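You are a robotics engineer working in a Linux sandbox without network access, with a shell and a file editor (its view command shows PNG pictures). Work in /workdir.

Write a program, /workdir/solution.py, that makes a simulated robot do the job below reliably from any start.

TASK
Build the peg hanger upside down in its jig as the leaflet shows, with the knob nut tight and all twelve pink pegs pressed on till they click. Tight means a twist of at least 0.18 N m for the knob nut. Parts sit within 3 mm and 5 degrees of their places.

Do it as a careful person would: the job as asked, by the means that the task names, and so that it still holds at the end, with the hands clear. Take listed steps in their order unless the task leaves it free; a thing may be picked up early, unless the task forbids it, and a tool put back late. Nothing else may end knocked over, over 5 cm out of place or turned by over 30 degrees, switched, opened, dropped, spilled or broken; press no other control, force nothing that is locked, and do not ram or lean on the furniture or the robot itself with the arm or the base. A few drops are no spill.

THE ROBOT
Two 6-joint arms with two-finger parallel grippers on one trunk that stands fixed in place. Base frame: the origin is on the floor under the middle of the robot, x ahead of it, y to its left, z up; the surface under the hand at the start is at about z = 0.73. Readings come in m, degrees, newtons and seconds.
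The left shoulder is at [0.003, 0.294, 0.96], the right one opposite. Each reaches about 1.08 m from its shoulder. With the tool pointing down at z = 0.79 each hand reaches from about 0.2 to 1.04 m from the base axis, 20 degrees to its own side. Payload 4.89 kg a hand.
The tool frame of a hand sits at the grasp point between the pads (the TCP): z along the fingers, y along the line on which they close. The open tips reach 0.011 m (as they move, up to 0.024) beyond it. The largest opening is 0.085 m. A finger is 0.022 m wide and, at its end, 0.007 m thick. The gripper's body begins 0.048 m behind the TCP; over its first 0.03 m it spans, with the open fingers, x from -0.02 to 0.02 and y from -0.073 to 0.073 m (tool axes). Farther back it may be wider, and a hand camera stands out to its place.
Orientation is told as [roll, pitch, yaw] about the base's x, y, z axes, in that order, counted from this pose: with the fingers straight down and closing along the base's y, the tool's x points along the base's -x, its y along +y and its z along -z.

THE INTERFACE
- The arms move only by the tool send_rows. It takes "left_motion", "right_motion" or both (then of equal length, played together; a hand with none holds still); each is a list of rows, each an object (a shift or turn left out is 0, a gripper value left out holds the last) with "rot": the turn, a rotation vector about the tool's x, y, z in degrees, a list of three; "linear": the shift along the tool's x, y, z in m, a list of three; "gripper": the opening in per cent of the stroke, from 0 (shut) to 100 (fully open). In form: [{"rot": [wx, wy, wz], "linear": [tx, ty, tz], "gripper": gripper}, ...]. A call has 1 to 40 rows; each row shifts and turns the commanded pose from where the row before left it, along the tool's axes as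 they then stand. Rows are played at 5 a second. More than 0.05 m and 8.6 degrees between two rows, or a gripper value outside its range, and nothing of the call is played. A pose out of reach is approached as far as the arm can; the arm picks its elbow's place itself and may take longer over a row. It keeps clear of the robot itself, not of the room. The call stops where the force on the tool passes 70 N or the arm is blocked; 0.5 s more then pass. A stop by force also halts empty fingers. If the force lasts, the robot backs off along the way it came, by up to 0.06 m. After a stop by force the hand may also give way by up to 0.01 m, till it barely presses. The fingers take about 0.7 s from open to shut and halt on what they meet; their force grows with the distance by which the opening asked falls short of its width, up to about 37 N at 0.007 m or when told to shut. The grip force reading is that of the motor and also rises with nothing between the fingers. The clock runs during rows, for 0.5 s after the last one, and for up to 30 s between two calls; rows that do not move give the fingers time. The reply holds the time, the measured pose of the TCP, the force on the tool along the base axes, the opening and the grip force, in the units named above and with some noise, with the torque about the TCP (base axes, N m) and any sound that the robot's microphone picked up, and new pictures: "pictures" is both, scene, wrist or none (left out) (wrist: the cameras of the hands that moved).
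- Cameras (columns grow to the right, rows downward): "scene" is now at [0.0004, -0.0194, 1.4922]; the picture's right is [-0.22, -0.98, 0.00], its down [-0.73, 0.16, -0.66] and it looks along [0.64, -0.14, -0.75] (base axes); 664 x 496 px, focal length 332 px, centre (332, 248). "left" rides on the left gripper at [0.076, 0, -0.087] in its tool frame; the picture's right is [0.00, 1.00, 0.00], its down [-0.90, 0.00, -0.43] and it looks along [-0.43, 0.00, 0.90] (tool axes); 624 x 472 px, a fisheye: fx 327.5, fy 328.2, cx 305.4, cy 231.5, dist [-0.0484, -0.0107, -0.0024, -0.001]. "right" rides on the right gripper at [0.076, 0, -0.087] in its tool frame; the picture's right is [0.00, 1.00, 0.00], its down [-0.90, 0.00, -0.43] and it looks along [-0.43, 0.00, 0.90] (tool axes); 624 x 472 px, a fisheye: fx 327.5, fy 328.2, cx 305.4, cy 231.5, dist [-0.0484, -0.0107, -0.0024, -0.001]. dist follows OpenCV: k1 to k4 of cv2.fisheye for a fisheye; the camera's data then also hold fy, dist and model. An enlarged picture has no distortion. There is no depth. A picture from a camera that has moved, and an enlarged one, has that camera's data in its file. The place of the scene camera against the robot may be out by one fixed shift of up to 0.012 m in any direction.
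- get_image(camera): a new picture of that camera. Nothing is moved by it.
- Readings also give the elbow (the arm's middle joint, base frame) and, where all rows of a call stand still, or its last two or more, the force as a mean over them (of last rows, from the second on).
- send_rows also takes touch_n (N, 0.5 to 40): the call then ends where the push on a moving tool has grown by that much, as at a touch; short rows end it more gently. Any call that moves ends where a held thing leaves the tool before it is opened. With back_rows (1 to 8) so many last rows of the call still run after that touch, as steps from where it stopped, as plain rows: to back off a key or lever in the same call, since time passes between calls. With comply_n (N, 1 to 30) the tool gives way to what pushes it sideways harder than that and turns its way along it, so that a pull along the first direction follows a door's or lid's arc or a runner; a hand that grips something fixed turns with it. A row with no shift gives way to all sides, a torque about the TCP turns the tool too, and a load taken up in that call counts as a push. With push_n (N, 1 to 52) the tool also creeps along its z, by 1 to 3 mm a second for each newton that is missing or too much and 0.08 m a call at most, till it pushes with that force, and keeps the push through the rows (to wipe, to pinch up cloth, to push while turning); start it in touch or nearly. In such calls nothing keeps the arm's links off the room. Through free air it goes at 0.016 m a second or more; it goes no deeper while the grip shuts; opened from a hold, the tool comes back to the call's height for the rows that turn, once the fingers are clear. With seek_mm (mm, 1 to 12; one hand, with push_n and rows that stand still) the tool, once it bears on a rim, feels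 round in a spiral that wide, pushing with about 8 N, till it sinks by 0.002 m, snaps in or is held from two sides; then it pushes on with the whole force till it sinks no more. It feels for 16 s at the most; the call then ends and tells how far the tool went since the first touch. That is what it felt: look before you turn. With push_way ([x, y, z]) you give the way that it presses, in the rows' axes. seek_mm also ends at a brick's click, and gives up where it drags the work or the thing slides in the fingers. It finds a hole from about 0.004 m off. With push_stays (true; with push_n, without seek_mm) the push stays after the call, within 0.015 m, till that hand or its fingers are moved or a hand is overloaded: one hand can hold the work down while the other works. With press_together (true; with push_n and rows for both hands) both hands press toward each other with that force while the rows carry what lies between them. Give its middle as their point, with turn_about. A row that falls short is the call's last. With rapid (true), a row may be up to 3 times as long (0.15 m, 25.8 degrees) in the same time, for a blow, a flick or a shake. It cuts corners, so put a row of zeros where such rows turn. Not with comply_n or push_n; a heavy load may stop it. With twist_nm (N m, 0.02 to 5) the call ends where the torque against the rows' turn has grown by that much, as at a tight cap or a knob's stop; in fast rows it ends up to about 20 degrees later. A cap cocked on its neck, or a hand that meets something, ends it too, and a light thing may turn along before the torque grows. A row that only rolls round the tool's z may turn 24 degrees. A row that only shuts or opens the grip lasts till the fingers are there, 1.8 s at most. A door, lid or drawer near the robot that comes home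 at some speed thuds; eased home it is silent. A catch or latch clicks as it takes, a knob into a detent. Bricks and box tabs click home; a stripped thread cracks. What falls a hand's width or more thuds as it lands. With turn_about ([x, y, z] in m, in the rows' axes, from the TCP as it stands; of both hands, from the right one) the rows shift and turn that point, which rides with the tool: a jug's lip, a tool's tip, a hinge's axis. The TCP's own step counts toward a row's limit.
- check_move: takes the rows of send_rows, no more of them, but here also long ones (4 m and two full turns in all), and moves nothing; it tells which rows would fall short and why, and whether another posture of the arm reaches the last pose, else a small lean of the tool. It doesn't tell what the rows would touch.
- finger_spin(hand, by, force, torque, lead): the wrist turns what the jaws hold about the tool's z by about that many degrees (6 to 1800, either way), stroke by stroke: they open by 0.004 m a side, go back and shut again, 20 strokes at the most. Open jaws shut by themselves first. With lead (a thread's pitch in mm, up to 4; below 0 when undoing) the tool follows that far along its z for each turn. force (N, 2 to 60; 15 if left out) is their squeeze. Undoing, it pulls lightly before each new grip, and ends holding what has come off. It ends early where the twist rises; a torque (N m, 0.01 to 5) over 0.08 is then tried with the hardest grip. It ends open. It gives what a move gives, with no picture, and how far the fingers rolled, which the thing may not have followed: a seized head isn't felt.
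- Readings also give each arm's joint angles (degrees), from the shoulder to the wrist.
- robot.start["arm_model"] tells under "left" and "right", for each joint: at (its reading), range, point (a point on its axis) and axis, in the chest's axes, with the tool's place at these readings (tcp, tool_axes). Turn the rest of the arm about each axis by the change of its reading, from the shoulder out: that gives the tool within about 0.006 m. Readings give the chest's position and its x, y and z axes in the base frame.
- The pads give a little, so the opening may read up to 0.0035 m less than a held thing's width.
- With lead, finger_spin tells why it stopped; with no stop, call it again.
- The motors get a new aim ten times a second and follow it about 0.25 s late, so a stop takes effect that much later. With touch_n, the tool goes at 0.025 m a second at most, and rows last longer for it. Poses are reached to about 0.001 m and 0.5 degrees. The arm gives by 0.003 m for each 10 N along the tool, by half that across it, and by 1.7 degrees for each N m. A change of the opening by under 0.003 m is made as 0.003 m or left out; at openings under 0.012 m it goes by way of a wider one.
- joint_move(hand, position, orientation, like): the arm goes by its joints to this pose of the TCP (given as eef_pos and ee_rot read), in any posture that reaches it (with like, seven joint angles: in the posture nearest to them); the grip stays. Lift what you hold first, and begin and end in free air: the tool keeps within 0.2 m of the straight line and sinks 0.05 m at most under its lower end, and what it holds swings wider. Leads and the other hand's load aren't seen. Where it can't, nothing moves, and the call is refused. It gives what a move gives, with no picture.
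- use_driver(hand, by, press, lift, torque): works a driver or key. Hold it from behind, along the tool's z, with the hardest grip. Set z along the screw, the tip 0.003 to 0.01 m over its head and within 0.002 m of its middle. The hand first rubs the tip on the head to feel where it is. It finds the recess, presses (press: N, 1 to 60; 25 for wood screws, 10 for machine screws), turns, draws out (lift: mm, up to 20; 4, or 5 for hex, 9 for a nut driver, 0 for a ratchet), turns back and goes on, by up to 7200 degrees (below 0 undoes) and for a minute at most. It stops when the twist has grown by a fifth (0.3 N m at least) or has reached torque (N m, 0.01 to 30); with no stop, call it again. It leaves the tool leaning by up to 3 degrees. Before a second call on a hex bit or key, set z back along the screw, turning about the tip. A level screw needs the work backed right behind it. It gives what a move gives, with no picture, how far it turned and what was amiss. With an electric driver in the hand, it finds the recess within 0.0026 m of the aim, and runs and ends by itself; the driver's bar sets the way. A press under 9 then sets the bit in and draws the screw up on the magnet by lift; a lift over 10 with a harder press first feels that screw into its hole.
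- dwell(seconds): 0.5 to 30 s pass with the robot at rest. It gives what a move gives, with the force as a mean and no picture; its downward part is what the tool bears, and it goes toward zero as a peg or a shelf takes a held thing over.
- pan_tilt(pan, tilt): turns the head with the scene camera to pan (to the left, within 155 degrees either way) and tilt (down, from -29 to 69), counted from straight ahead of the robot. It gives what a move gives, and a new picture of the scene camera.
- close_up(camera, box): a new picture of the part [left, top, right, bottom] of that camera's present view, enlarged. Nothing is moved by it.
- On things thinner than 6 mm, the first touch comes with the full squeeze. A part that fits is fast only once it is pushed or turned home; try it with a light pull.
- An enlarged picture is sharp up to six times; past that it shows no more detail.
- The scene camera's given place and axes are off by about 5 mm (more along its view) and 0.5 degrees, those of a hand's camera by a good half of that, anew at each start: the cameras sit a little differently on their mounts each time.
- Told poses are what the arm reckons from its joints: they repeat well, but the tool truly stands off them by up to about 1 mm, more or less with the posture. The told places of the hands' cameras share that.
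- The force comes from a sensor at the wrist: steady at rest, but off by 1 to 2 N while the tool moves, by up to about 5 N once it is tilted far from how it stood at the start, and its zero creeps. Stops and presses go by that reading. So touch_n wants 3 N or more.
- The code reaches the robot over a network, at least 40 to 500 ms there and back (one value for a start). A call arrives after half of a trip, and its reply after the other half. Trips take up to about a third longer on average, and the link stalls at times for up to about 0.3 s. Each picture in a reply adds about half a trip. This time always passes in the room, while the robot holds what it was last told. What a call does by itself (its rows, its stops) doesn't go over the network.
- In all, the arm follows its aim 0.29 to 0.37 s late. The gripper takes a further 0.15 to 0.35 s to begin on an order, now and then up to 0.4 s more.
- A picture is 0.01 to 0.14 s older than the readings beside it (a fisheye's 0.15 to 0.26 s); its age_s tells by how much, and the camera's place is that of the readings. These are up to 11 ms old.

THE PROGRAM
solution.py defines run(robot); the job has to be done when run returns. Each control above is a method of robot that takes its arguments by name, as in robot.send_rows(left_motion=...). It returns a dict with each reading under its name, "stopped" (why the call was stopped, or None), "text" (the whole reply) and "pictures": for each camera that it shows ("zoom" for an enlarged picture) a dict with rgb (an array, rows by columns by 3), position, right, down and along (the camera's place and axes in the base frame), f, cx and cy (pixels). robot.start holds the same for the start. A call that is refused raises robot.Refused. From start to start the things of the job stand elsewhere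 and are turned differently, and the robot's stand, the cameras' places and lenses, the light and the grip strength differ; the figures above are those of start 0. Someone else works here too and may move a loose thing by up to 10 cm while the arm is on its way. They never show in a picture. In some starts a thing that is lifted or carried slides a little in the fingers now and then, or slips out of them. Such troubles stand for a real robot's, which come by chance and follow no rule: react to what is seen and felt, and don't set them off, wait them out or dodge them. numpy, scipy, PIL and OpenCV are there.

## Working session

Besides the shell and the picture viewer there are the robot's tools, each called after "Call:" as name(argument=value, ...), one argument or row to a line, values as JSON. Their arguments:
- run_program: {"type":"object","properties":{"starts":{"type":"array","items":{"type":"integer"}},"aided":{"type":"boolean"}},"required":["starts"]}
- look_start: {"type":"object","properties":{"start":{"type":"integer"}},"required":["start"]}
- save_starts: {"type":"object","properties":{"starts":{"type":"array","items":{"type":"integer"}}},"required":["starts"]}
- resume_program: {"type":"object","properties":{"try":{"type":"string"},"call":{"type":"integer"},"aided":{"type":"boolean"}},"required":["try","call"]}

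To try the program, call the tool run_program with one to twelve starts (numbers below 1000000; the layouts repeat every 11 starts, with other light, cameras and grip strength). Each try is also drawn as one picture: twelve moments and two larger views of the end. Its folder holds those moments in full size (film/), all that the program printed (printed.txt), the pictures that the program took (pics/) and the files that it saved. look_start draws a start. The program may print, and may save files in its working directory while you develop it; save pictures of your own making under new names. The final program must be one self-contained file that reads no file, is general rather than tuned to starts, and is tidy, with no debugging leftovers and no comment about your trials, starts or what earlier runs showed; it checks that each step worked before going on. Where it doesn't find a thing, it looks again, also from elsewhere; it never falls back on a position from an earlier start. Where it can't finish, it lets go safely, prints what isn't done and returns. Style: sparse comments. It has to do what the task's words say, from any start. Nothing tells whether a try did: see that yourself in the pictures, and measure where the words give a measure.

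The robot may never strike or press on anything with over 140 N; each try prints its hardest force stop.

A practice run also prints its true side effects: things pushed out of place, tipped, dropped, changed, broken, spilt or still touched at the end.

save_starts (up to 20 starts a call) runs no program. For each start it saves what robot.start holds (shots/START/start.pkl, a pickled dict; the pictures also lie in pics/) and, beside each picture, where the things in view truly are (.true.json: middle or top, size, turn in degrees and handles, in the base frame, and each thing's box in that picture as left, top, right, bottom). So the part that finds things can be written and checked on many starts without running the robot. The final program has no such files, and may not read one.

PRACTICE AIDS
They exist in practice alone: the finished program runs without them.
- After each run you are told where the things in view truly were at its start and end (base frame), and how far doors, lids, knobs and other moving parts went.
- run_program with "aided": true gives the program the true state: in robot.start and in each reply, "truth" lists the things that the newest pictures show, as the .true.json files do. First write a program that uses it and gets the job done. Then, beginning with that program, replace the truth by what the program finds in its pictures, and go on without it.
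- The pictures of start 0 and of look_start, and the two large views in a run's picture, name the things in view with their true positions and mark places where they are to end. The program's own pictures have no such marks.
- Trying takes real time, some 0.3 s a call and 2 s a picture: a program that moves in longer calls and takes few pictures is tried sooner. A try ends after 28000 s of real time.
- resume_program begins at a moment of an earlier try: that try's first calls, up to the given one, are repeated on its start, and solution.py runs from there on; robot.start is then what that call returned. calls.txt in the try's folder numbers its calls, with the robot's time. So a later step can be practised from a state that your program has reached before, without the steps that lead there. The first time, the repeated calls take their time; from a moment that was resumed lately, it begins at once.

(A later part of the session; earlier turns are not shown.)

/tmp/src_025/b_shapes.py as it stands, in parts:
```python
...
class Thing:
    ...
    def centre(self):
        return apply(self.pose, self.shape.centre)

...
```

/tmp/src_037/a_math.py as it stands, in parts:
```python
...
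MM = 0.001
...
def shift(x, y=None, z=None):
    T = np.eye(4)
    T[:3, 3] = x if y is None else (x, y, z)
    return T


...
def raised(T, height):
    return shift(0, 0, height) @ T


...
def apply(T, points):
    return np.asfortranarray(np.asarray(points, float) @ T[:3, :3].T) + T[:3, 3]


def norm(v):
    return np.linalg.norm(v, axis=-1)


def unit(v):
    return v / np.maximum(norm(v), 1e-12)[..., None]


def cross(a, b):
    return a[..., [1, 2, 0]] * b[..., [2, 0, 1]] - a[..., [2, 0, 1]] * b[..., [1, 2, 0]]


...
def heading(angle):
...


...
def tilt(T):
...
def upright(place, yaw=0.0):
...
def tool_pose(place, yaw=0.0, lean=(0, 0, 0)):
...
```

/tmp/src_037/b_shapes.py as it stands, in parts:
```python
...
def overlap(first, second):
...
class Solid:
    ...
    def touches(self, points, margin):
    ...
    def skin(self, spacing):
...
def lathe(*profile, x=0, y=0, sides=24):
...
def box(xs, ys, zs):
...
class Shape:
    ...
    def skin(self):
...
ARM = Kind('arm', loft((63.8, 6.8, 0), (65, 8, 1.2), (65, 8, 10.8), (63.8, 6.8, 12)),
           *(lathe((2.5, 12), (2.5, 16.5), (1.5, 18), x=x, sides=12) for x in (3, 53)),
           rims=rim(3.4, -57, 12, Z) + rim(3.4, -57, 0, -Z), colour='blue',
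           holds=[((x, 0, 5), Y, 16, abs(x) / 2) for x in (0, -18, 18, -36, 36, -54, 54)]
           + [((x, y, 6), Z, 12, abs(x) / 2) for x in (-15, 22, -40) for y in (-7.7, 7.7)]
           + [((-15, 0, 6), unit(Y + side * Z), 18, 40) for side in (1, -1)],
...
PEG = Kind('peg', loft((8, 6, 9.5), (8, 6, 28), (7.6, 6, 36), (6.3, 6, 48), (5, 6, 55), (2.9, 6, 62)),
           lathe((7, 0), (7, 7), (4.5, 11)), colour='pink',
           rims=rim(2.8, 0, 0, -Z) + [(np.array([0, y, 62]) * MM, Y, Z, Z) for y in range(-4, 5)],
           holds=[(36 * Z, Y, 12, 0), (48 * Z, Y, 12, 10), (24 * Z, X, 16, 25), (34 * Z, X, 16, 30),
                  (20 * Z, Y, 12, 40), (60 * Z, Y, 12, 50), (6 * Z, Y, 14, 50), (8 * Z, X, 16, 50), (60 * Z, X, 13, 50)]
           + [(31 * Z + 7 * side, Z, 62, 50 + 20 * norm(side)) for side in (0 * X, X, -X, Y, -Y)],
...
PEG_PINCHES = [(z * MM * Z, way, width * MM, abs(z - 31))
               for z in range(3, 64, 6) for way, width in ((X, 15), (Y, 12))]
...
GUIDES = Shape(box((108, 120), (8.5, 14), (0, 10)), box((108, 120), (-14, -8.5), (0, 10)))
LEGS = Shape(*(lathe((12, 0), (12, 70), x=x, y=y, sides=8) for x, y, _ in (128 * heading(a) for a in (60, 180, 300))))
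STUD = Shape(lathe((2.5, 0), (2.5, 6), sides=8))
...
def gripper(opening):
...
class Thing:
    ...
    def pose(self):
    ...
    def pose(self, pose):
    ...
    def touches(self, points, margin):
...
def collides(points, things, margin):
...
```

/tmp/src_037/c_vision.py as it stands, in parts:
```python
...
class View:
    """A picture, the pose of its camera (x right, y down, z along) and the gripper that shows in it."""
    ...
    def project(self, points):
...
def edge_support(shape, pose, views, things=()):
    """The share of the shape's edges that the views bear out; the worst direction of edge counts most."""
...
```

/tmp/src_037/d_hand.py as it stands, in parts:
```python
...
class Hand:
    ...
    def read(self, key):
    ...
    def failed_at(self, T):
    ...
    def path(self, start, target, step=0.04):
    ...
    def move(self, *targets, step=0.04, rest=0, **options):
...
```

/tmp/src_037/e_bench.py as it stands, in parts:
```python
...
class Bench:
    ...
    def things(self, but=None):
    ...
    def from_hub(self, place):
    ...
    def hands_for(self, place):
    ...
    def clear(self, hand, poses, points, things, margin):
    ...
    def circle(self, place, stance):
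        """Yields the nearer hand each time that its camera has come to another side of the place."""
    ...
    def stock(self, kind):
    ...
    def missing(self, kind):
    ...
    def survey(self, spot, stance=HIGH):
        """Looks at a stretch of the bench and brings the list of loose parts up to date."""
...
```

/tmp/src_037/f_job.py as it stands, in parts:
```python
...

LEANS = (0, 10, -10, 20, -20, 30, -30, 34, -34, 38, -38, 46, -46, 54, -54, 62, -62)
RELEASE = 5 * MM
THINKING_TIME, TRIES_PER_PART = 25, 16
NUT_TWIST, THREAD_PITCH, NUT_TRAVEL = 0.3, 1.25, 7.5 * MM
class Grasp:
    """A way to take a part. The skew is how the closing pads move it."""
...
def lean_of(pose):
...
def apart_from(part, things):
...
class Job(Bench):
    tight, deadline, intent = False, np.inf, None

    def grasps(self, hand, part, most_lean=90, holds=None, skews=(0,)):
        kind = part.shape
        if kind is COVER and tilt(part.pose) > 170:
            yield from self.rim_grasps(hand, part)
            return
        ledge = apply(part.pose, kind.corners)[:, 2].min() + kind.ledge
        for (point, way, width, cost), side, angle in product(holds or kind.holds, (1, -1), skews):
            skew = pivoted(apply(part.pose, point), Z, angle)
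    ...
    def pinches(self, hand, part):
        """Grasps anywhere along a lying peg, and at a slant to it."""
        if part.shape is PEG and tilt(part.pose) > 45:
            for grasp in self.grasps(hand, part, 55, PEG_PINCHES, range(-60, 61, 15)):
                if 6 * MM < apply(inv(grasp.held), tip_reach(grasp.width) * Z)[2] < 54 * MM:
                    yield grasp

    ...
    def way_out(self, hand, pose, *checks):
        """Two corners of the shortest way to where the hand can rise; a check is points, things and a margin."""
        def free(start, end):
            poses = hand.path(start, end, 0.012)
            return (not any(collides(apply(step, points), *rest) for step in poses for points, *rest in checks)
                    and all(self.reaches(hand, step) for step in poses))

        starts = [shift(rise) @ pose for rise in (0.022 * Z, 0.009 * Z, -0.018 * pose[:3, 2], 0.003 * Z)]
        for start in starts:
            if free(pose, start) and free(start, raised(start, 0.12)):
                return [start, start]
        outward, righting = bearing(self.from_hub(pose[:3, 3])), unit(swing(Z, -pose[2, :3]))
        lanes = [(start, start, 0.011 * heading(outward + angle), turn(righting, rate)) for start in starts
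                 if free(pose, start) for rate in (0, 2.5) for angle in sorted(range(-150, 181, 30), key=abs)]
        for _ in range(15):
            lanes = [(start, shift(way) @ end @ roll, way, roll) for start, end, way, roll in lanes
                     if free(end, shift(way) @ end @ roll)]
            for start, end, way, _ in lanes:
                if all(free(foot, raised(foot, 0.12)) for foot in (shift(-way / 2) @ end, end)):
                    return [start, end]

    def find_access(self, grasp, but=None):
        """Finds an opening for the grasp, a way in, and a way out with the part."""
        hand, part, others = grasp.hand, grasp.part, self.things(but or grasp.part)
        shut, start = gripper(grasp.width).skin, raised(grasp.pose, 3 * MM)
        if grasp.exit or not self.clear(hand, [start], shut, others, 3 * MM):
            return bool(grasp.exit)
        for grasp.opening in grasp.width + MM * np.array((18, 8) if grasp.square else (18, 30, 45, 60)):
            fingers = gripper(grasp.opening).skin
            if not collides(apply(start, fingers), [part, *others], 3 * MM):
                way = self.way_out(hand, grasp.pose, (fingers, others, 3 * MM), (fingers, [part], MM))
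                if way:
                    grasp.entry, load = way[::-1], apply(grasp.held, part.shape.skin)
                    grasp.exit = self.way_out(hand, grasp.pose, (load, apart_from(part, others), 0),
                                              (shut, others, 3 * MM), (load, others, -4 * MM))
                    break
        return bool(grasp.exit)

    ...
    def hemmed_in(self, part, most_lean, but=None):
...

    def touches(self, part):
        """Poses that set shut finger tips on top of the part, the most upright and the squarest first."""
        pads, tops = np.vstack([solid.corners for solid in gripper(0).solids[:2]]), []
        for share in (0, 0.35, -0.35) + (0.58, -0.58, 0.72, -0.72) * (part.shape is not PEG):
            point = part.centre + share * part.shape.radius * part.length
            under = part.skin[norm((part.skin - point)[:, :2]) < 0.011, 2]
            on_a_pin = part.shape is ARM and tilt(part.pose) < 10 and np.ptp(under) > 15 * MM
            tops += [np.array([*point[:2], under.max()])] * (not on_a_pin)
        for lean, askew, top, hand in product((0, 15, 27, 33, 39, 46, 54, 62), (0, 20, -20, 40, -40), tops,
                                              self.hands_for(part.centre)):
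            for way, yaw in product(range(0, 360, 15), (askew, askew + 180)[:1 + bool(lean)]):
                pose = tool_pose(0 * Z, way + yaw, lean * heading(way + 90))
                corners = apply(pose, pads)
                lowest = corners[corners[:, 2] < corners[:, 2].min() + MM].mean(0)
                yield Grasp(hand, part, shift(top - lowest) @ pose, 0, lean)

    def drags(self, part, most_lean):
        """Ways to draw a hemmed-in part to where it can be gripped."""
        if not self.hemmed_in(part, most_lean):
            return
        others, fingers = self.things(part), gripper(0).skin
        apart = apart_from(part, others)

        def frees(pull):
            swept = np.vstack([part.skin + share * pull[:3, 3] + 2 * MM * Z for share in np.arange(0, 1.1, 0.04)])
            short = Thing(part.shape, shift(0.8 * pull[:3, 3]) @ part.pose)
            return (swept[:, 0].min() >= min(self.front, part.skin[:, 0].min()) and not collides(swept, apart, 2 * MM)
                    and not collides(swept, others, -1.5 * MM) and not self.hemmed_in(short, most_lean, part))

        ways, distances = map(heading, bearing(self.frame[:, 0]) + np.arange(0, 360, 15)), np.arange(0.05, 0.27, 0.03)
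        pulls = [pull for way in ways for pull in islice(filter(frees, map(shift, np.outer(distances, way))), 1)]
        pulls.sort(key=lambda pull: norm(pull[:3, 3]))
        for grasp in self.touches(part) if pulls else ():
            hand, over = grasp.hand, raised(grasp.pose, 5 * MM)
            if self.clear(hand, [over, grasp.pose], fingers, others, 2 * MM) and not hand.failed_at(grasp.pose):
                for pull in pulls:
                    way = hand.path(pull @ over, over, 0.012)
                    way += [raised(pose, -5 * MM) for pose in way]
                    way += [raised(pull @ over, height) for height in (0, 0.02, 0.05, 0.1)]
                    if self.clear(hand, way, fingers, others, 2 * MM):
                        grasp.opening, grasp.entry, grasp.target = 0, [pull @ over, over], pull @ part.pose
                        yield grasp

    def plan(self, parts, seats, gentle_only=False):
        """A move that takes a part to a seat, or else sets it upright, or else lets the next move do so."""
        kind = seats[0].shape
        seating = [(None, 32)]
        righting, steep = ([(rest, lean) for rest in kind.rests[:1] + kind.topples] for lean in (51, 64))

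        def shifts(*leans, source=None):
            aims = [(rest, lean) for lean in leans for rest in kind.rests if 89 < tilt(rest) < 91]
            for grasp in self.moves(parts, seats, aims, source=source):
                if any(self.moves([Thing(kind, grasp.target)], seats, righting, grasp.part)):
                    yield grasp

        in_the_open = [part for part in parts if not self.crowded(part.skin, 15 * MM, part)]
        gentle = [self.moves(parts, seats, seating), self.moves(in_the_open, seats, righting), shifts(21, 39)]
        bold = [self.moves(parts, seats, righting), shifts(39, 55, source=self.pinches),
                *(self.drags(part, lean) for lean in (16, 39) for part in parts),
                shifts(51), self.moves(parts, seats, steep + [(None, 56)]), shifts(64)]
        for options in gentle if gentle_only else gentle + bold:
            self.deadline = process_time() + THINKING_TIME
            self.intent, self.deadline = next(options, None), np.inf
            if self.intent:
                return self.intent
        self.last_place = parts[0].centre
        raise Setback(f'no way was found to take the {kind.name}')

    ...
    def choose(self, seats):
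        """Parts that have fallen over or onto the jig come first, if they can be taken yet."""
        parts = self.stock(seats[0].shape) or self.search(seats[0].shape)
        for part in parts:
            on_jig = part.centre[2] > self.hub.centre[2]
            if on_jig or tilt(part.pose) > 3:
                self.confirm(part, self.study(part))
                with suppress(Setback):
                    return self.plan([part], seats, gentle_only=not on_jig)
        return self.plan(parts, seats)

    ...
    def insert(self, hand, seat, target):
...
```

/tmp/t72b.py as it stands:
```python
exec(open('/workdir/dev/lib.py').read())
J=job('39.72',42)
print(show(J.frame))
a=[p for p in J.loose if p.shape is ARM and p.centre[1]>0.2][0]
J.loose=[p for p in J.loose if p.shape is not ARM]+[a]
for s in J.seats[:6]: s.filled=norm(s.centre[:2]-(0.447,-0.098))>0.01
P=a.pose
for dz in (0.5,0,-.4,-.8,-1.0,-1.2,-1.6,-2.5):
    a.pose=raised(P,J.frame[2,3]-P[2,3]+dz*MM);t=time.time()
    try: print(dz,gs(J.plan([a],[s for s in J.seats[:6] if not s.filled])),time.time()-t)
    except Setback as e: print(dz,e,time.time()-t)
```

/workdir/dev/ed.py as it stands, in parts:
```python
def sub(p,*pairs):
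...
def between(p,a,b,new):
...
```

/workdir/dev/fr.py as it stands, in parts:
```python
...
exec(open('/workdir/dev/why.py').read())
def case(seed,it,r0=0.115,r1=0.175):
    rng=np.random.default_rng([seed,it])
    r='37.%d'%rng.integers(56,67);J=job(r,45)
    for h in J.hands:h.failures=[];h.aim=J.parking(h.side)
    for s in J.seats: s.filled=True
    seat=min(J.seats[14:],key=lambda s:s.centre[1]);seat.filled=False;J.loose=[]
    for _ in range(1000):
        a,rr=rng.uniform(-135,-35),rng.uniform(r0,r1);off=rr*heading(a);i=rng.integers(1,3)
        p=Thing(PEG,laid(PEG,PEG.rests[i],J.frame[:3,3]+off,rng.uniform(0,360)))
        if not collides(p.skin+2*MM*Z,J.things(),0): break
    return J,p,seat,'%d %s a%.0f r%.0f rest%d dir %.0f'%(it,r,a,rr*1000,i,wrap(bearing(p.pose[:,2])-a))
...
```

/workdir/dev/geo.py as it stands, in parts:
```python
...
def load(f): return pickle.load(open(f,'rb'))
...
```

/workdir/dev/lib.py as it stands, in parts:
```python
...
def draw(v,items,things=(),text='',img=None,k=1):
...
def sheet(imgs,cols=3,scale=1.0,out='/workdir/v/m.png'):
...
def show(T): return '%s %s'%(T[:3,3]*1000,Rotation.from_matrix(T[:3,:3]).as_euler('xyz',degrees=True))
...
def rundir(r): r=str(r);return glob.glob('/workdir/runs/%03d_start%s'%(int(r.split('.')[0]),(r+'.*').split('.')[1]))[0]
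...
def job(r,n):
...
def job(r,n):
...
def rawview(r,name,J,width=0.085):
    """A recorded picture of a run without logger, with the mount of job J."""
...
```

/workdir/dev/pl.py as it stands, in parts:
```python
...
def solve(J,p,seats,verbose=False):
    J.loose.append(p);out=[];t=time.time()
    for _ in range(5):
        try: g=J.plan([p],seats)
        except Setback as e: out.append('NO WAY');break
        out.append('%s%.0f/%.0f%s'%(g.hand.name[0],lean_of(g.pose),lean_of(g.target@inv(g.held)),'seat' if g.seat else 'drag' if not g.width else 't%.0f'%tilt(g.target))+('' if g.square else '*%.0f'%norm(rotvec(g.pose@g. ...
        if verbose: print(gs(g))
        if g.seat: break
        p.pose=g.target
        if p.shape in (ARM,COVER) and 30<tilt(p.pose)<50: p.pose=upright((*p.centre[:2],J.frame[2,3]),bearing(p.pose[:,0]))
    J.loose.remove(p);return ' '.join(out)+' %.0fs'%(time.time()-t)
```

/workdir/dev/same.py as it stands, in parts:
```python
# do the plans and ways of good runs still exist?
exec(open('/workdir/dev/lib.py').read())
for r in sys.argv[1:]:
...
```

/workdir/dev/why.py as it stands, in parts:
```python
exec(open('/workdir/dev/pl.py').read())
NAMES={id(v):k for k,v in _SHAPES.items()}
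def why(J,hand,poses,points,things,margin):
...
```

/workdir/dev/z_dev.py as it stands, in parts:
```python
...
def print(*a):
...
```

View /workdir/v/m.png

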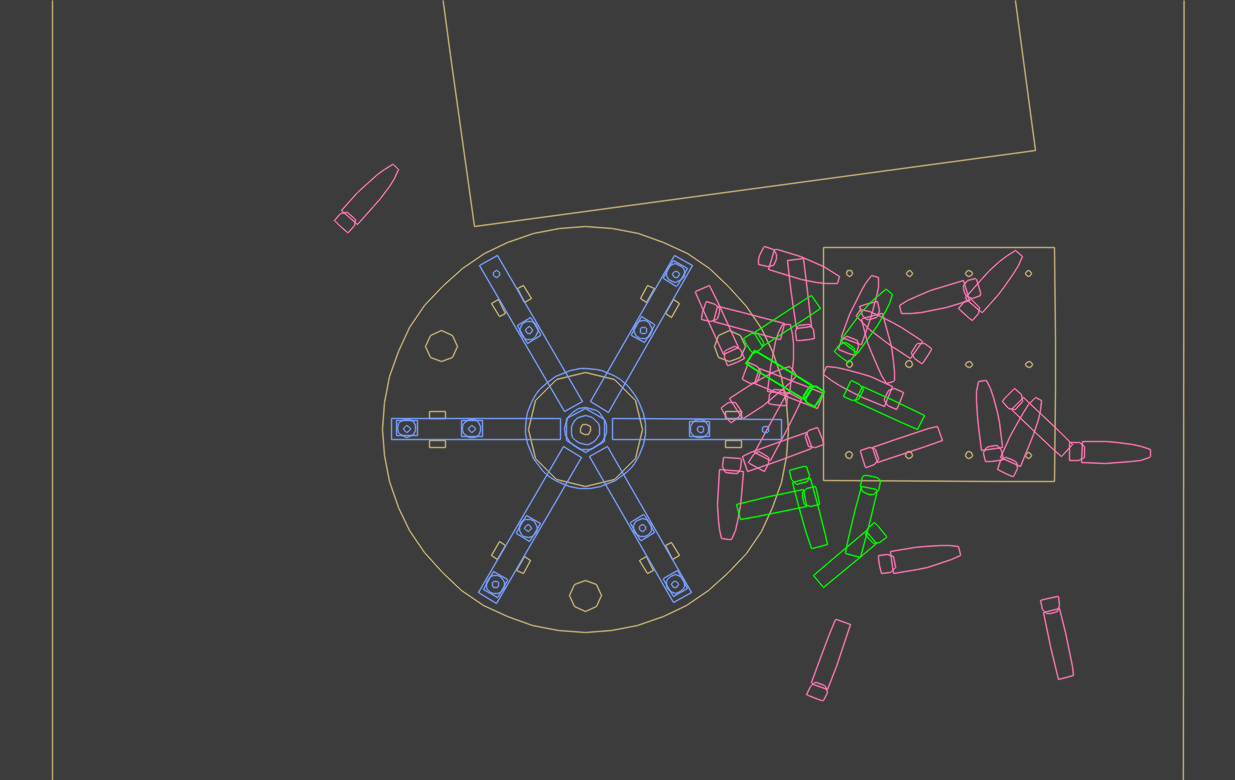

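```bash
cd /workdir && cat > /tmp/leg.py <<'EOF'
exec(open('/workdir/dev/lib.py').read())
J=job('39.75',9999);P=pickle.load(open('/tmp/p75.pkl','rb'))
vs=[rawview('38.75',n,J,0.022) for n in('536_zoom','538_zoom','540_zoom')]
res=[]
for rad in (11,12,13,14,15):
  for sides in(24,):
    S=Shape(lathe((rad,0),(rad,70),sides=sides),colour='white')
    for r in (124,126,128,130,132):
        for a in(-61,-60,-59):
            T=J.frame@shift(r*MM*heading(a));res.append((round(edge_support(S,T,vs,[Thing(PEG,P),J.jig[0]]),3),rad,r,a))
print(sorted(res)[::-1][:6])
for w in (10,11,12,13):
  for yaw in (0,30):
    S=Shape(box((-w,w),(-w,w),(0,70)),colour='white')
    print(w,yaw,max((round(edge_support(S,J.frame@upright(r*MM*heading(a),yaw),vs,[Thing(PEG,P),J.jig[0]]),3),r,a) for r in(124,126,128,130,132) for a in(-61,-60,-59)))
EOF
python3 /tmp/leg.py
cat > dev/fr2.py <<'EOF'
exec(open('/workdir/dev/fr.py').read())
for it in eval(sys.argv[2]):
    J,p,seat,txt=case(int(sys.argv[1]),it);J.loose=[p];c=Counter();h=J.right;others=J.things(p);t=time.time()
    for g in [*J.grasps(h,p),*J.pinches(h,p)]:
        w=why(J,h,[raised(g.pose,3*MM)],gripper(g.width).skin,others,3*MM)
        if w!='ok':
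            if w!='DISC': c[w]+=1
            continue
        ok=J.find_access(g)
        c['ACCESS%.0f'%lean_of(g.pose) if ok else 'no exit' if g.entry else 'no entry']+=1
    print(txt,dict(c),'%.0fs'%(time.time()-t),flush=True)
EOF
export OMP_NUM_THREADS=1 OPENBLAS_NUM_THREADS=1; python3 dev/fr2.py 1 "(63,9,79,44,16,65,32)" > /tmp/a.txt & python3 dev/fr2.py 1 "(36,62,59,0,27,73,12)" > /tmp/b.txt; wait; cat /tmp/a.txt /tmp/b.txt
```

```text
[(0.53, 14, 126, -60), (0.484, 14, 124, -60), (0.482, 13, 124, -60), (0.482, 11, 126, -61), (0.473, 12, 126, -59), (0.469, 11, 128, -59)]
10 0 (0.435, 124, -60)
10 30 (0.447, 124, -60)
11 0 (0.432, 126, -59)
11 30 (0.453, 126, -60)
12 0 (0.39, 128, -59)
12 30 (0.403, 124, -59)
13 0 (0.405, 126, -60)
13 30 (0.356, 130, -60)
63 37.63 a-36 r149 rest2 dir 98 {'EASEL': 60, 'TOP': 9, 'limb-WALL': 3, 'limb-EASEL': 1} 1s
9 37.59 a-84 r137 rest2 dir -121 {'TOP': 3, 'rack': 21, 'limb-WALL': 37, 'no exit': 1} 1s
79 37.58 a-88 r137 rest2 dir -119 {'limb-WALL': 34, 'rack': 18, 'no entry': 1} 1s
44 37.65 a-68 r132 rest2 dir 20 {'LEGS': 100, 'limb-WALL': 13, 'no exit': 8, 'no entry': 2, 'rack': 3} 2s
16 37.62 a-92 r132 rest1 dir 118 {'LEGS': 4, 'rack': 1, 'TOP': 16, 'no exit': 2, 'limb-WALL': 16} 1s
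65 37.61 a-130 r130 rest1 dir -77 {'TOP': 3, 'unable': 1, 'limb-WALL': 1} 1s
32 37.62 a-86 r128 rest2 dir -98 {'LEGS': 10, 'TOP': 2, 'limb-WALL': 1, 'rack': 1} 1s
36 37.57 a-93 r127 rest2 dir 50 {'rack': 18, 'TOP': 1, 'limb-WALL': 26} 1s
62 37.57 a-100 r126 rest1 dir 168 {'TOP': 23, 'limb-WALL': 28, 'rack': 1, 'no entry': 4, 'no exit': 4} 2s
59 37.57 a-98 r126 rest1 dir 68 {'TOP': 9, 'limb-WALL': 6} 1s
0 37.61 a-40 r124 rest2 dir 21 {'EASEL': 54, 'limb-EASEL': 4, 'no entry': 4} 1s
27 37.65 a-92 r119 rest2 dir -172 {'rack': 16, 'TOP': 2, 'limb-WALL': 17} 1s
73 37.58 a-88 r118 rest1 dir -73 {'LEGS': 2, 'TOP': 2, 'limb-WALL': 1} 1s
12 37.65 a-86 r117 rest2 dir 163 {'TOP': 2, 'rack': 13, 'limb-WALL': 11} 1s
```

```bash
cd /workdir && head -c 1200 dev/gap.py; ls shots | tr '\n' ' '; cat > /tmp/wall.py <<'EOF'
exec(open('/workdir/dev/lib.py').read())
ims=[]
for s in (56,57,58,59,61,64):
    J=job('37.%d'%s,45);d=rundir('37.%d'%s)+'/pics/'
    print(s,J.end,show(J.frame))
    p=json.load(open(d+'000_right.json'));p['rgb']=np.array(Image.open(d+'000_right.png').convert('RGB'));v=View(p);im=v.rgb.copy()
    for dy,c in((0,(255,0,0)),(.05,(0,255,0)),(.1,(0,0,255))):
        for z in(0,):
            P=np.array([[x,J.frame[1,3]-J.end-dy,z] for x in np.arange(-.8,1.6,.04)])
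            for q in v.project(P):cv2.circle(im,tuple(q.astype(int)),1,c,-1)
    ims.append(im)
sheet(ims,3,.9)
EOF
python3 /tmp/wall.py
```

```text
exec(open('/workdir/dev/lt.py').read())
seed,N=int(sys.argv[1]),int(sys.argv[2]);x0,x1,y0,y1=eval(sys.argv[3])
rng=np.random.default_rng(seed);out=[]
while len(out)<N:
    J,seats=final(['25.1','25.2','25.6','25.7'][len(out)%4])
    x,y=rng.uniform(x0,x1),rng.uniform(y0,y1);rest=PEG.rests[1+rng.integers(2)];yaw=rng.uniform(0,360)
    for z in (0,10.5):
        p=Thing(PEG,laid(PEG,rest,apply(J.frame,np.array([x,y,z])*MM),yaw))
        if not collides(p.skin,J.things(),-1.5*MM):break
    else: continue
    Q=inv(J.frame)@p.pose;s=solve(J,p,seats);out.append((Q,s));print('%.0f %.0f %.0f dir %.0f'%(x,y,z,bearing(Q[:,2])),s,flush=True)
pickle.dump(out,open('/tmp/gap%d.pkl'%seed,'wb'))
0 1 10 11 12 13 14 15 16 17 18 19 2 20 21 22 23 24 25 26 27 28 29 3 30 4 5 6 7 72 75 8 9 56 0.4660000000000001 [ 520.26 -139.91  729.96] [0. 0. 0.]
57 0.4620000000000001 [ 519.41 -140.7   729.06] [ 0.    0.   -0.07]
58 0.4620000000000001 [ 519.42 -139.91  729.26] [0.   0.   0.17]
59 0.4620000000000001 [ 569.88 -189.9   730.16] [0.   0.   0.05]
61 0.4660000000000001 [ 519.8  -139.71  729.36] [0.   0.   0.02]
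64 0.4680000000000001 [ 520.37 -139.62  729.46] [ 0.    0.   -0.02]
```

View /workdir/v/m.png

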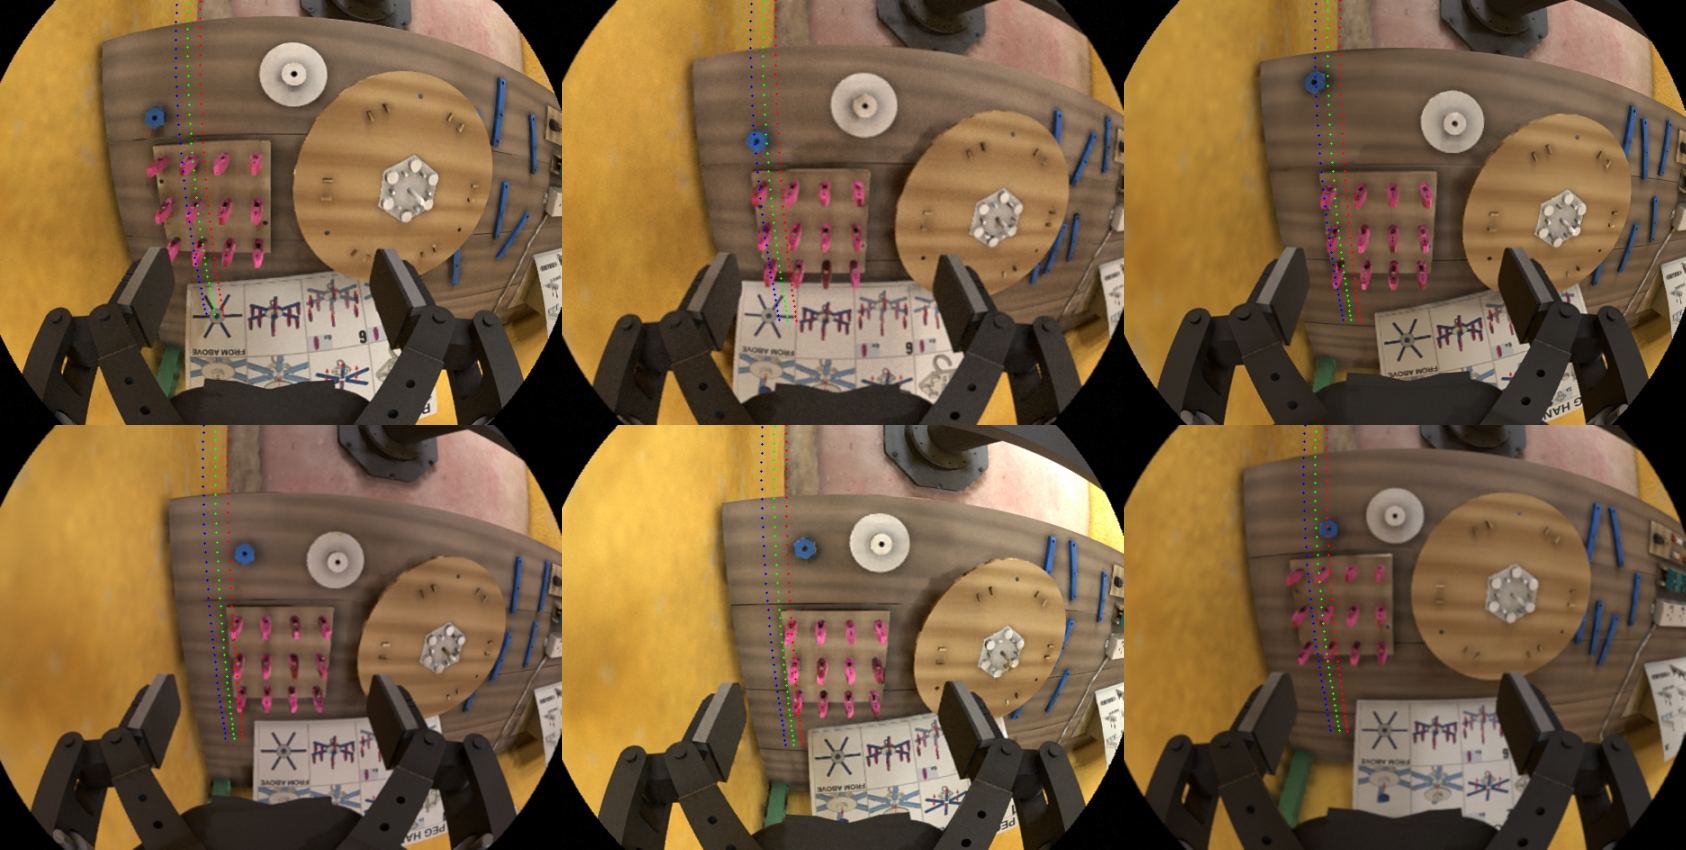

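```bash
cd /workdir && cat > /tmp/ed1.py <<'EOF'
exec(open('/workdir/dev/ed.py').read())
sub('src/b_shapes.py',("LEGS = Shape(*(lathe((12, 0), (12, 70), x=x, y=y, sides=8) for x, y, _ in (128 * heading(a) for a in (60, 180, 300))))",
"LEGS = Shape(*(lathe((14, 0), (14, 70), x=x, y=y, sides=12) for x, y, _ in (126 * heading(a) for a in (60, 180, 300))))"))
sub('src/f_job.py',
("LEANS = (0, 10, -10, 20, -20, 30, -30, 34, -34, 38, -38, 46, -46, 54, -54, 62, -62)\nRELEASE = 5 * MM\n",
 "LEANS = sorted({side * lean for lean in (0, 10, 20, *range(30, 63, 4)) for side in (1, -1)}, key=abs)\nRELEASE, ROOMY, NARROW = 5 * MM, 3 * MM, 1 * MM\n"),
("    tight, deadline, intent = False, np.inf, None\n","    tight, deadline, intent, clearance = False, np.inf, None, ROOMY\n"),
("self.grasps(hand, part, 55, PEG_PINCHES","self.grasps(hand, part, 60, PEG_PINCHES"),
("-0.018 * pose[:3, 2], 0.003 * Z)]","-0.018 * pose[:3, 2], self.clearance * Z)]"),
("""        hand, part, others = grasp.hand, grasp.part, self.things(but or grasp.part)
        shut, start = gripper(grasp.width).skin, raised(grasp.pose, 3 * MM)
        if grasp.exit or not self.clear(hand, [start], shut, others, 3 * MM):""",
"""        hand, part, others, gap = grasp.hand, grasp.part, self.things(but or grasp.part), self.clearance
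        shut, start = gripper(grasp.width).skin, raised(grasp.pose, gap)
        if grasp.exit or not self.clear(hand, [start], shut, others, gap):"""),
("[part, *others], 3 * MM):","[part, *others], gap):"),
("(fingers, others, 3 * MM), (fingers, [part], MM))","(fingers, others, gap), (fingers, [part], MM))"),
("(shut, others, 3 * MM), (load, others, -4 * MM))","(shut, others, gap), (load, others, -4 * MM))"),
("""        for options in gentle if gentle_only else gentle + bold:
            self.deadline = process_time() + THINKING_TIME
            self.intent, self.deadline = next(options, None), np.inf
""","""        cramped = [shifts(39, 60, source=self.pinches), shifts(51, 64)]
        for options in gentle if gentle_only else gentle + bold + cramped:
            self.deadline, self.clearance = process_time() + THINKING_TIME, NARROW if options in cramped else ROOMY
            self.intent, self.deadline, self.clearance = next(options, None), np.inf, ROOMY
"""),
("shifts(39, 55, source=self.pinches),\n","shifts(39, 60, source=self.pinches),\n"),
("""        in_the_open = [part""","""        for part in parts:
            self.raise_onto_support(part)
        in_the_open = [part"""),
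("""    def plan(self, parts""",'''    def raise_onto_support(self, part):
        """A measured pose may lie a little within what the part rests on."""
        others = [thing for thing in self.things(part) if overlap(thing.extent, part.extent)]
        part.pose = min((raised(part.pose, lift * MM) for lift in np.arange(0, 4.1, 0.5)), key=lambda pose: sum(
            thing.touches(apply(pose, part.shape.skin), -0.5 * MM) for thing in others))

    def plan(self, parts'''))
EOF
python3 /tmp/ed1.py; sed -i 's/^THINKING_TIME, TRIES_PER_PART = 25, 16/THINKING_TIME, TRIES_PER_PART = 60, 16/' src/f_job.py
export OMP_NUM_THREADS=1 OPENBLAS_NUM_THREADS=1; timeout 570 python3 dev/fr.py 1 "(63,9,79,44,16,65,32,51,13)" > /tmp/a.txt & timeout 570 python3 dev/fr.py 1 "(36,62,59,0,27,73,12,52,64)" > /tmp/b.txt; wait; cat /tmp/a.txt /tmp/b.txt
```

```text
63 37.63 a-36 r149 rest2 dir 98 NO WAY 17s
9 37.59 a-84 r137 rest2 dir -121 NO WAY 19s
79 37.58 a-88 r137 rest2 dir -119 NO WAY 27s
44 37.65 a-68 r132 rest2 dir 20 r38/38t90 r42/48t0 r0/0seat 43s
16 37.62 a-92 r132 rest1 dir 118 r42/42t90*45 r42/48t0 l0/0seat 4s
65 37.61 a-130 r130 rest1 dir -77 NO WAY 50s
32 37.62 a-86 r128 rest2 dir -98 NO WAY 21s
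51 37.64 a-45 r123 rest1 dir 149 NO WAY 15s
13 37.59 a-106 r157 rest1 dir -137 r20/20t90*15 r42/48t0 r0/0seat 2s
Counter({'FAIL': 6, 'ok': 3})
36 37.57 a-93 r127 rest2 dir 50 r34/34t90*45 r42/48t0 r10/10seat 45s
62 37.57 a-100 r126 rest1 dir 168 r42/42t90 l42/48t0 l0/0seat 4s
59 37.57 a-98 r126 rest1 dir 68 NO WAY 41s
0 37.61 a-40 r124 rest2 dir 21 r42/42t90*45 r42/48t0 r0/0seat 18s
27 37.65 a-92 r119 rest2 dir -172 NO WAY 22s
73 37.58 a-88 r118 rest1 dir -73 NO WAY 46s
12 37.65 a-86 r117 rest2 dir 163 NO WAY 26s
52 37.63 a-37 r119 rest2 dir -84 NO WAY 16s
64 37.65 a-37 r116 rest1 dir 15 NO WAY 17s
Counter({'FAIL': 6, 'ok': 3})
```

```bash
cd /workdir && sed -i 's/def case(seed,it,r0=0.115,r1=0.175):/def case(seed,it):\n    r0,r1=(0.115,0.175) if seed==1 else (0.133,0.163)/' dev/fr.py; export OMP_NUM_THREADS=1 OPENBLAS_NUM_THREADS=1; timeout 570 python3 dev/fr.py 2 "range(0,70)" > /tmp/fr1.txt & timeout 570 python3 dev/fr.py 2 "range(70,140)" > /tmp/fr2.txt; wait; wc -l /tmp/fr[12].txt; cat /tmp/fr1.txt /tmp/fr2.txt | grep -v "seat [0-9]s" | sort -k4,4
```

```text
  71 /tmp/fr1.txt
  71 /tmp/fr2.txt
 142 total
Counter({'ok': 67, 'FAIL': 2, 'drag': 1})
Counter({'ok': 62, 'FAIL': 6, 'drag': 2})
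29 37.57 a-75 r133 rest1 dir 73 NO WAY 13s
62 37.65 a-41 r136 rest2 dir -61 NO WAY 13s
94 37.57 a-98 r136 rest2 dir 97 r46/46t90*60 l42/48t0 l0/0seat 24s
129 37.64 a-71 r138 rest2 dir -106 NO WAY 15s
53 37.57 a-74 r138 rest2 dir 76 NO WAY 14s
69 37.65 a-99 r138 rest2 dir 76 r46/46t90 r42/48t0 r0/0seat 54s
45 37.57 a-116 r139 rest2 dir 93 r42/42t90 r42/48t0 r30/30seat 81s
8 37.61 a-125 r139 rest1 dir 97 r42/42t90 l42/48t0 l0/0seat 65s
50 37.56 a-90 r140 rest1 dir -104 NO WAY 21s
100 37.56 a-104 r141 rest2 dir -101 r50/50t90 l42/48t0 l0/0seat 26s
47 37.57 a-50 r142 rest2 dir -39 r30/30t90*15 l42/48t0 l0/0seat 13s
4 37.65 a-70 r143 rest2 dir 51 r34/34t90*15 r42/48t0 r0/0seat 20s
2 37.61 a-51 r144 rest2 dir -85 r30/30t90 l42/48t0 l0/0seat 13s
41 37.62 a-49 r144 rest2 dir 105 NO WAY 11s
64 37.56 a-108 r144 rest1 dir -107 r38/38t90*60 l42/48t0 l0/0seat 52s
135 37.66 a-37 r145 rest1 dir -94 NO WAY 15s
136 37.57 a-133 r146 rest1 dir -41 l38/38t90*45 l42/48t0 l0/0seat 11s
84 37.56 a-40 r147 rest1 dir -75 r34/34t90*45 r42/48t0 l0/0seat 11s
127 37.62 a-40 r151 rest2 dir -132 r39/39drag r20/20t90 l42/48t0 l0/0seat 13s
39 37.63 a-46 r155 rest2 dir 75 NO WAY 11s
```

```bash
cd /workdir && export OMP_NUM_THREADS=1 OPENBLAS_NUM_THREADS=1; python3 /tmp/t75c.py | tail -6 & python3 /tmp/t72b.py | tail -3; wait
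```

```text
-1.2 left w16 lean 0 at [-0.01 -0.    1.21] aside [ 0.  0. 22.] -> seat [446.35 -97.56 809.56] [  0.     0.   149.95] 0.10846304893493652
-1.6 left w16 lean 0 at [-0.01 -0.    1.21] aside [ 0.  0. 22.] -> seat [446.35 -97.56 809.56] [  0.     0.   149.95] 0.10646367073059082
-2.5 left w16 lean 0 at [-0.01 -0.    1.21] aside [ 0.  0. 22.] -> seat [446.35 -97.56 809.56] [  0.     0.   149.95] 0.11306524276733398
(0, 0, -1) right w62 lean 50 at [-3.51 -6.82 30.67] aside [ 41.05 -15.85   3.  ] -> spot [583.2  100.69 737.76] [-30.  90.   0.] 8.983481168746948
(0, 0, 1) right w62 lean 50 at [-3.51 -6.82 30.67] aside [ 41.05 -15.85   3.  ] -> spot [583.2  100.69 737.76] [-30.  90.   0.] 9.063106536865234
(0, 0, 2) right w62 lean 50 at [ -3.51 -13.82  30.67] aside [ 51.  -20.6   1. ] -> spot [583.2  100.69 737.76] [-30.  90.   0.] 13.229238510131836
(-1, 1, 0) right w62 lean 50 at [-3.51 -6.82 30.67] aside [ 41.03 -15.89   3.  ] -> spot [583.2  100.69 737.76] [-30.  90.   0.] 9.609393835067749
(1, -1, 0) right w62 lean 50 at [-3.51 -6.82 30.67] aside [ 41.06 -15.81   3.  ] -> spot [583.2  100.69 737.76] [-30.  90.   0.] 10.392013788223267
(-1, 1, 1.4) right w62 lean 50 at [-3.51 -6.82 30.67] aside [ 41.03 -15.89   3.  ] -> spot [583.2  100.69 737.76] [-30.  90.   0.] 9.577768564224243
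```

```bash
cd /workdir && cp -r src /tmp/src_040 && cat > /tmp/ed2.py <<'EOF'
exec(open('/workdir/dev/ed.py').read())
between('src/f_job.py','    def touches(self, part):','    def drags(self','''    def tops(self, part):
        """Places on top of the part that a finger tip can bear on."""
        for share in (0, 0.35, -0.35) + (0.58, -0.58, 0.72, -0.72) * (part.shape is not PEG):
            point = part.centre + share * part.shape.radius * part.length
            under = part.skin[norm((part.skin - point)[:, :2]) < 0.011, 2]
            on_a_pin = part.shape is ARM and tilt(part.pose) < 10 and np.ptp(under) > 15 * MM
            if not on_a_pin:
                yield np.array([*point[:2], under.max()])

    def touches(self, part, places):
        """Poses that set shut finger tips on the places, the most upright and the squarest first."""
        pads = np.vstack([solid.corners for solid in gripper(0).solids[:2]])
        for lean, askew, place, hand in product((0, 15, 27, 33, 39, 46, 54, 62), (0, 20, -20, 40, -40), places,
                                                self.hands_for(part.centre)):
            for way, yaw in product(range(0, 360, 15), (askew, askew + 180)[:1 + bool(lean)]):
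                pose = tool_pose(0 * Z, way + yaw, lean * heading(way + 90))
                corners = apply(pose, pads)
                lowest = corners[corners[:, 2] < corners[:, 2].min() + MM].mean(0)
                yield Grasp(hand, part, shift(place - lowest) @ pose, 0, lean)

    def slides(self, part, move):
        """Whether the part can slide that way on what it rests on."""
        others = self.things(part)
        swept = np.vstack([part.skin + share * move[:3, 3] + 2 * MM * Z for share in np.arange(0, 1.1, 0.04)])
        return (swept[:, 0].min() >= min(self.front, part.skin[:, 0].min())
                and not collides(swept, apart_from(part, others), 2 * MM) and not collides(swept, others, -1.5 * MM))

''')
sub('src/f_job.py',("""        apart = apart_from(part, others)

        def frees(pull):
            swept = np.vstack([part.skin + share * pull[:3, 3] + 2 * MM * Z for share in np.arange(0, 1.1, 0.04)])
            short = Thing(part.shape, shift(0.8 * pull[:3, 3]) @ part.pose)
            return (swept[:, 0].min() >= min(self.front, part.skin[:, 0].min()) and not collides(swept, apart, 2 * MM)
                    and not collides(swept, others, -1.5 * MM) and not self.hemmed_in(short, most_lean, part))
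""","""
        def frees(pull):
            short = Thing(part.shape, shift(0.8 * pull[:3, 3]) @ part.pose)
            return self.slides(part, pull) and not self.hemmed_in(short, most_lean, part)
"""),("self.touches(part) if pulls","self.touches(part, self.tops(part)) if pulls"),
("""    def raise_onto_support(""",'''    def nudges(self, part):
        """Ways to push a part along its length, so that its other end comes farther out from under the jig."""
        others, fingers = self.things(part), gripper(0).skin
        foot = np.array([*part.centre[:2], part.skin[:, 2].min() + 2.5 * MM])
        for distance, way in product((0.07, 0.05, 0.035, 0.02), (part.length, -part.length)):
            push, outward = shift(distance * way), unit(cross(cross(way, self.from_hub(foot)), way))
            gain = norm(self.from_hub(apply(push, part.skin))).max() - norm(self.from_hub(part.skin)).max()
            places = [foot - (part.shape.radius + 0.015) * way + side * MM * outward for side in (0, 5, 10)]
            for grasp in self.touches(part, places) if gain > 4 * MM and self.slides(part, push) else ():
                hand, end = grasp.hand, shift(6 * MM * way) @ push @ grasp.pose
                if not self.clear(hand, hand.path(grasp.pose, end, 0.012), fingers, others, NARROW):
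                    continue
                tips = apply(grasp.pose, fingers) - part.centre
                bearing_on = tips[tips[:, 2] < 4 * MM] @ outward
                if (bearing_on.min() < -2 * MM < 2 * MM < bearing_on.max() and not hand.failed_at(grasp.pose)
                        and not collides(tips + part.centre, [part], 2 * MM)):
                    way_in = self.way_out(hand, grasp.pose, (fingers, [part, *others], NARROW))
                    grasp.exit = way_in and self.way_out(hand, end, (fingers, others, NARROW))
                    if grasp.exit:
                        grasp.opening, grasp.entry, grasp.target = 0, way_in[::-1], push @ part.pose
                        grasp.exit.insert(0, end)
                        yield grasp

    def raise_onto_support('''),
("shifts(51, 64)]","shifts(51, 64), *map(self.nudges, parts)]"))
sub('dev/pl.py',("'drag' if not g.width","('drag-nudge%.0f'%(1000*norm((g.target-p.pose)[:3,3])) if g.exit else 'drag') if not g.width"))
EOF
python3 /tmp/ed2.py
export OMP_NUM_THREADS=1 OPENBLAS_NUM_THREADS=1; timeout 570 python3 dev/fr.py 2 "(29,62,129,53,50,41,135,39)" > /tmp/a.txt & timeout 570 python3 dev/fr.py 1 "(63,9,79,65,32,59,73,52)" > /tmp/b.txt; wait; cat /tmp/a.txt /tmp/b.txt
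```

```text
29 37.57 a-75 r133 rest1 dir 73 NO WAY 15s
62 37.65 a-41 r136 rest2 dir -61 NO WAY 32s
129 37.64 a-71 r138 rest2 dir -106 NO WAY 42s
53 37.57 a-74 r138 rest2 dir 76 NO WAY 27s
50 37.56 a-90 r140 rest1 dir -104 r39/39drag-nudge70 r20/20t90*30 l42/48t0 l0/0seat 29s
41 37.62 a-49 r144 rest2 dir 105 r46/46drag-nudge35 r20/20t90*60 r42/48t0 l0/0seat 21s
135 37.66 a-37 r145 rest1 dir -94 r39/39drag-nudge70 r20/20t90*60 r42/48t0 r0/0seat 25s
39 37.63 a-46 r155 rest2 dir 75 r27/27drag-nudge35 r33/33drag r10/10t90 r42/48t0 r0/0seat 19s
Counter({'FAIL': 4, 'drag': 4})
63 37.63 a-36 r149 rest2 dir 98 NO WAY 42s
9 37.59 a-84 r137 rest2 dir -121 r54/54drag-nudge50 r30/30t90*15 r50/40t0 l10/10seat 27s
79 37.58 a-88 r137 rest2 dir -119 NO WAY 38s
65 37.61 a-130 r130 rest1 dir -77 r46/46drag-nudge20 l58/58t90*15 l42/48t0 l0/0seat 86s
32 37.62 a-86 r128 rest2 dir -98 NO WAY 38s
59 37.57 a-98 r126 rest1 dir 68 NO WAY 57s
73 37.58 a-88 r118 rest1 dir -73 NO WAY 72s
52 37.63 a-37 r119 rest2 dir -84 NO WAY 36s
Counter({'FAIL': 6, 'drag': 2})
```

```bash
cd /workdir && cat > /tmp/t75d.py <<'EOF'
exec(open('/workdir/dev/lib.py').read())
J=job('39.75',9999);J0=job('39.75',45)
class H:
    def __init__(s,v): s.v=v
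    def look(s): return s.v
for s in J.seats: s.filled=True
for s in J.seats[14:]:
    s.pose=s.target
    if min(norm(s.centre[:2]-q) for q in((0.52,-0.278),(0.40,-0.209),(0.64,-0.209),(0.40,-0.071)))<0.01: s.filled=False
J.loose=[p for p in J0.stock(PEG) if p.centre[1]<-0.47]
_adm=J.admit
def adm(kind,fits,least,views):
    print('  fits',least,[(round(s,2),show(p)) for s,p in fits if s>.4]);_adm(kind,fits,least,views)
J.admit=adm;ims=[]
for names in(('373','375','377'),('415','417','419'),('435','437','439')):
    vs=[rawview('38.75',n+'_right',J,0.011) for n in names]
    J.circle=lambda *a:[H(v) for v in vs]
    spot=np.mean([v.eye for v in vs],0);spot[2]=0.73;print(names,spot,J.missing(PEG))
    J.survey(spot)
    for p in J.loose: print('   loose',show(p.pose))
    if names[0]=='373':
        J.loose.remove(min((p for p in J.loose if p.centre[1]<-0.47),key=lambda p:p.centre[0]))
        [s for s in J.seats if norm(s.centre[:2]-(0.40,-0.071))<.01][0].filled=True
    else: ims+=[draw(v,[(PEG,p.pose) for p in J.loose]) for v in vs]
    r=[p for p in J.loose if p.centre[1]<-0.47]
    if r: J.loose.remove(min(r,key=lambda p:p.centre[0]))
sheet(ims[:3],3,.9)
EOF
python3 /tmp/t75d.py
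```

```text
('373', '375', '377') [ 0.64 -0.43  0.73] 1
  fits 0.72 [(0.84, '[ 640.06 -482.89  739.85] [ 0.01 -0.   88.15]'), (0.86, '[ 570.19 -482.45  739.34] [ 0.   -0.   88.22]'), (0.88, '[ 500.69 -482.26  739.96] [-0.   -0.   87.23]')]
  fits 0.55 [(np.float64(0.86), '[ 625.47 -229.18  740.87] [170.47  87.56  48.19]'), (np.float64(0.88), '[ 625.14 -228.99  740.22] [160.91  88.17  39.04]'), (0.84, '[ 640.06 -482.89  739.85] [ 0.01 -0.   88.15]'), (0.86, '[ 570.19 -482.45  739.34] [ 0.   -0.   88.22]'), (0.88, '[ 500.69 -482.26  739.96] [-0.   -0.   87.23]')]
   loose [ 639.22 -482.37  740.11] [  0.     0.   -90.17]
   loose [ 569.56 -482.27  739.48] [-0.   -0.01 90.15]
   loose [ 499.2  -481.73  738.04] [ 0.    0.   87.95]
   loose [ 625.14 -228.99  740.22] [160.91  88.17  39.04]
('415', '417', '419') [ 0.48 -0.35  0.73] 1
  fits 0.72 [(0.82, '[ 640.14 -483.22  739.65] [  0.     0.   -87.65]'), (0.78, '[ 595.88 -274.85  730.25] [ 0.   -0.   51.41]')]
   loose [ 639.22 -482.37  740.11] [  0.     0.   -90.17]
   loose [ 625.14 -228.99  740.22] [160.91  88.17  39.04]
   loose [ 595.88 -274.85  730.25] [ 0.   -0.   51.41]
('435', '437', '439') [ 0.45 -0.28  0.73] 1
  fits 0.72 []
  fits 0.55 [(np.float64(0.62), '[ 383.92 -276.07  738.34] [85.44  6.36 72.86]'), (np.float64(0.61), '[ 383.89 -276.47  738.89] [85.93  7.54 73.18]'), (np.float64(0.61), '[ 383.83 -276.62  738.97] [86.1   7.91 73.44]')]
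   loose [ 625.14 -228.99  740.22] [160.91  88.17  39.04]
   loose [ 595.88 -274.85  730.25] [ 0.   -0.   51.41]
   loose [ 383.92 -276.07  738.34] [85.44  6.36 72.86]
```

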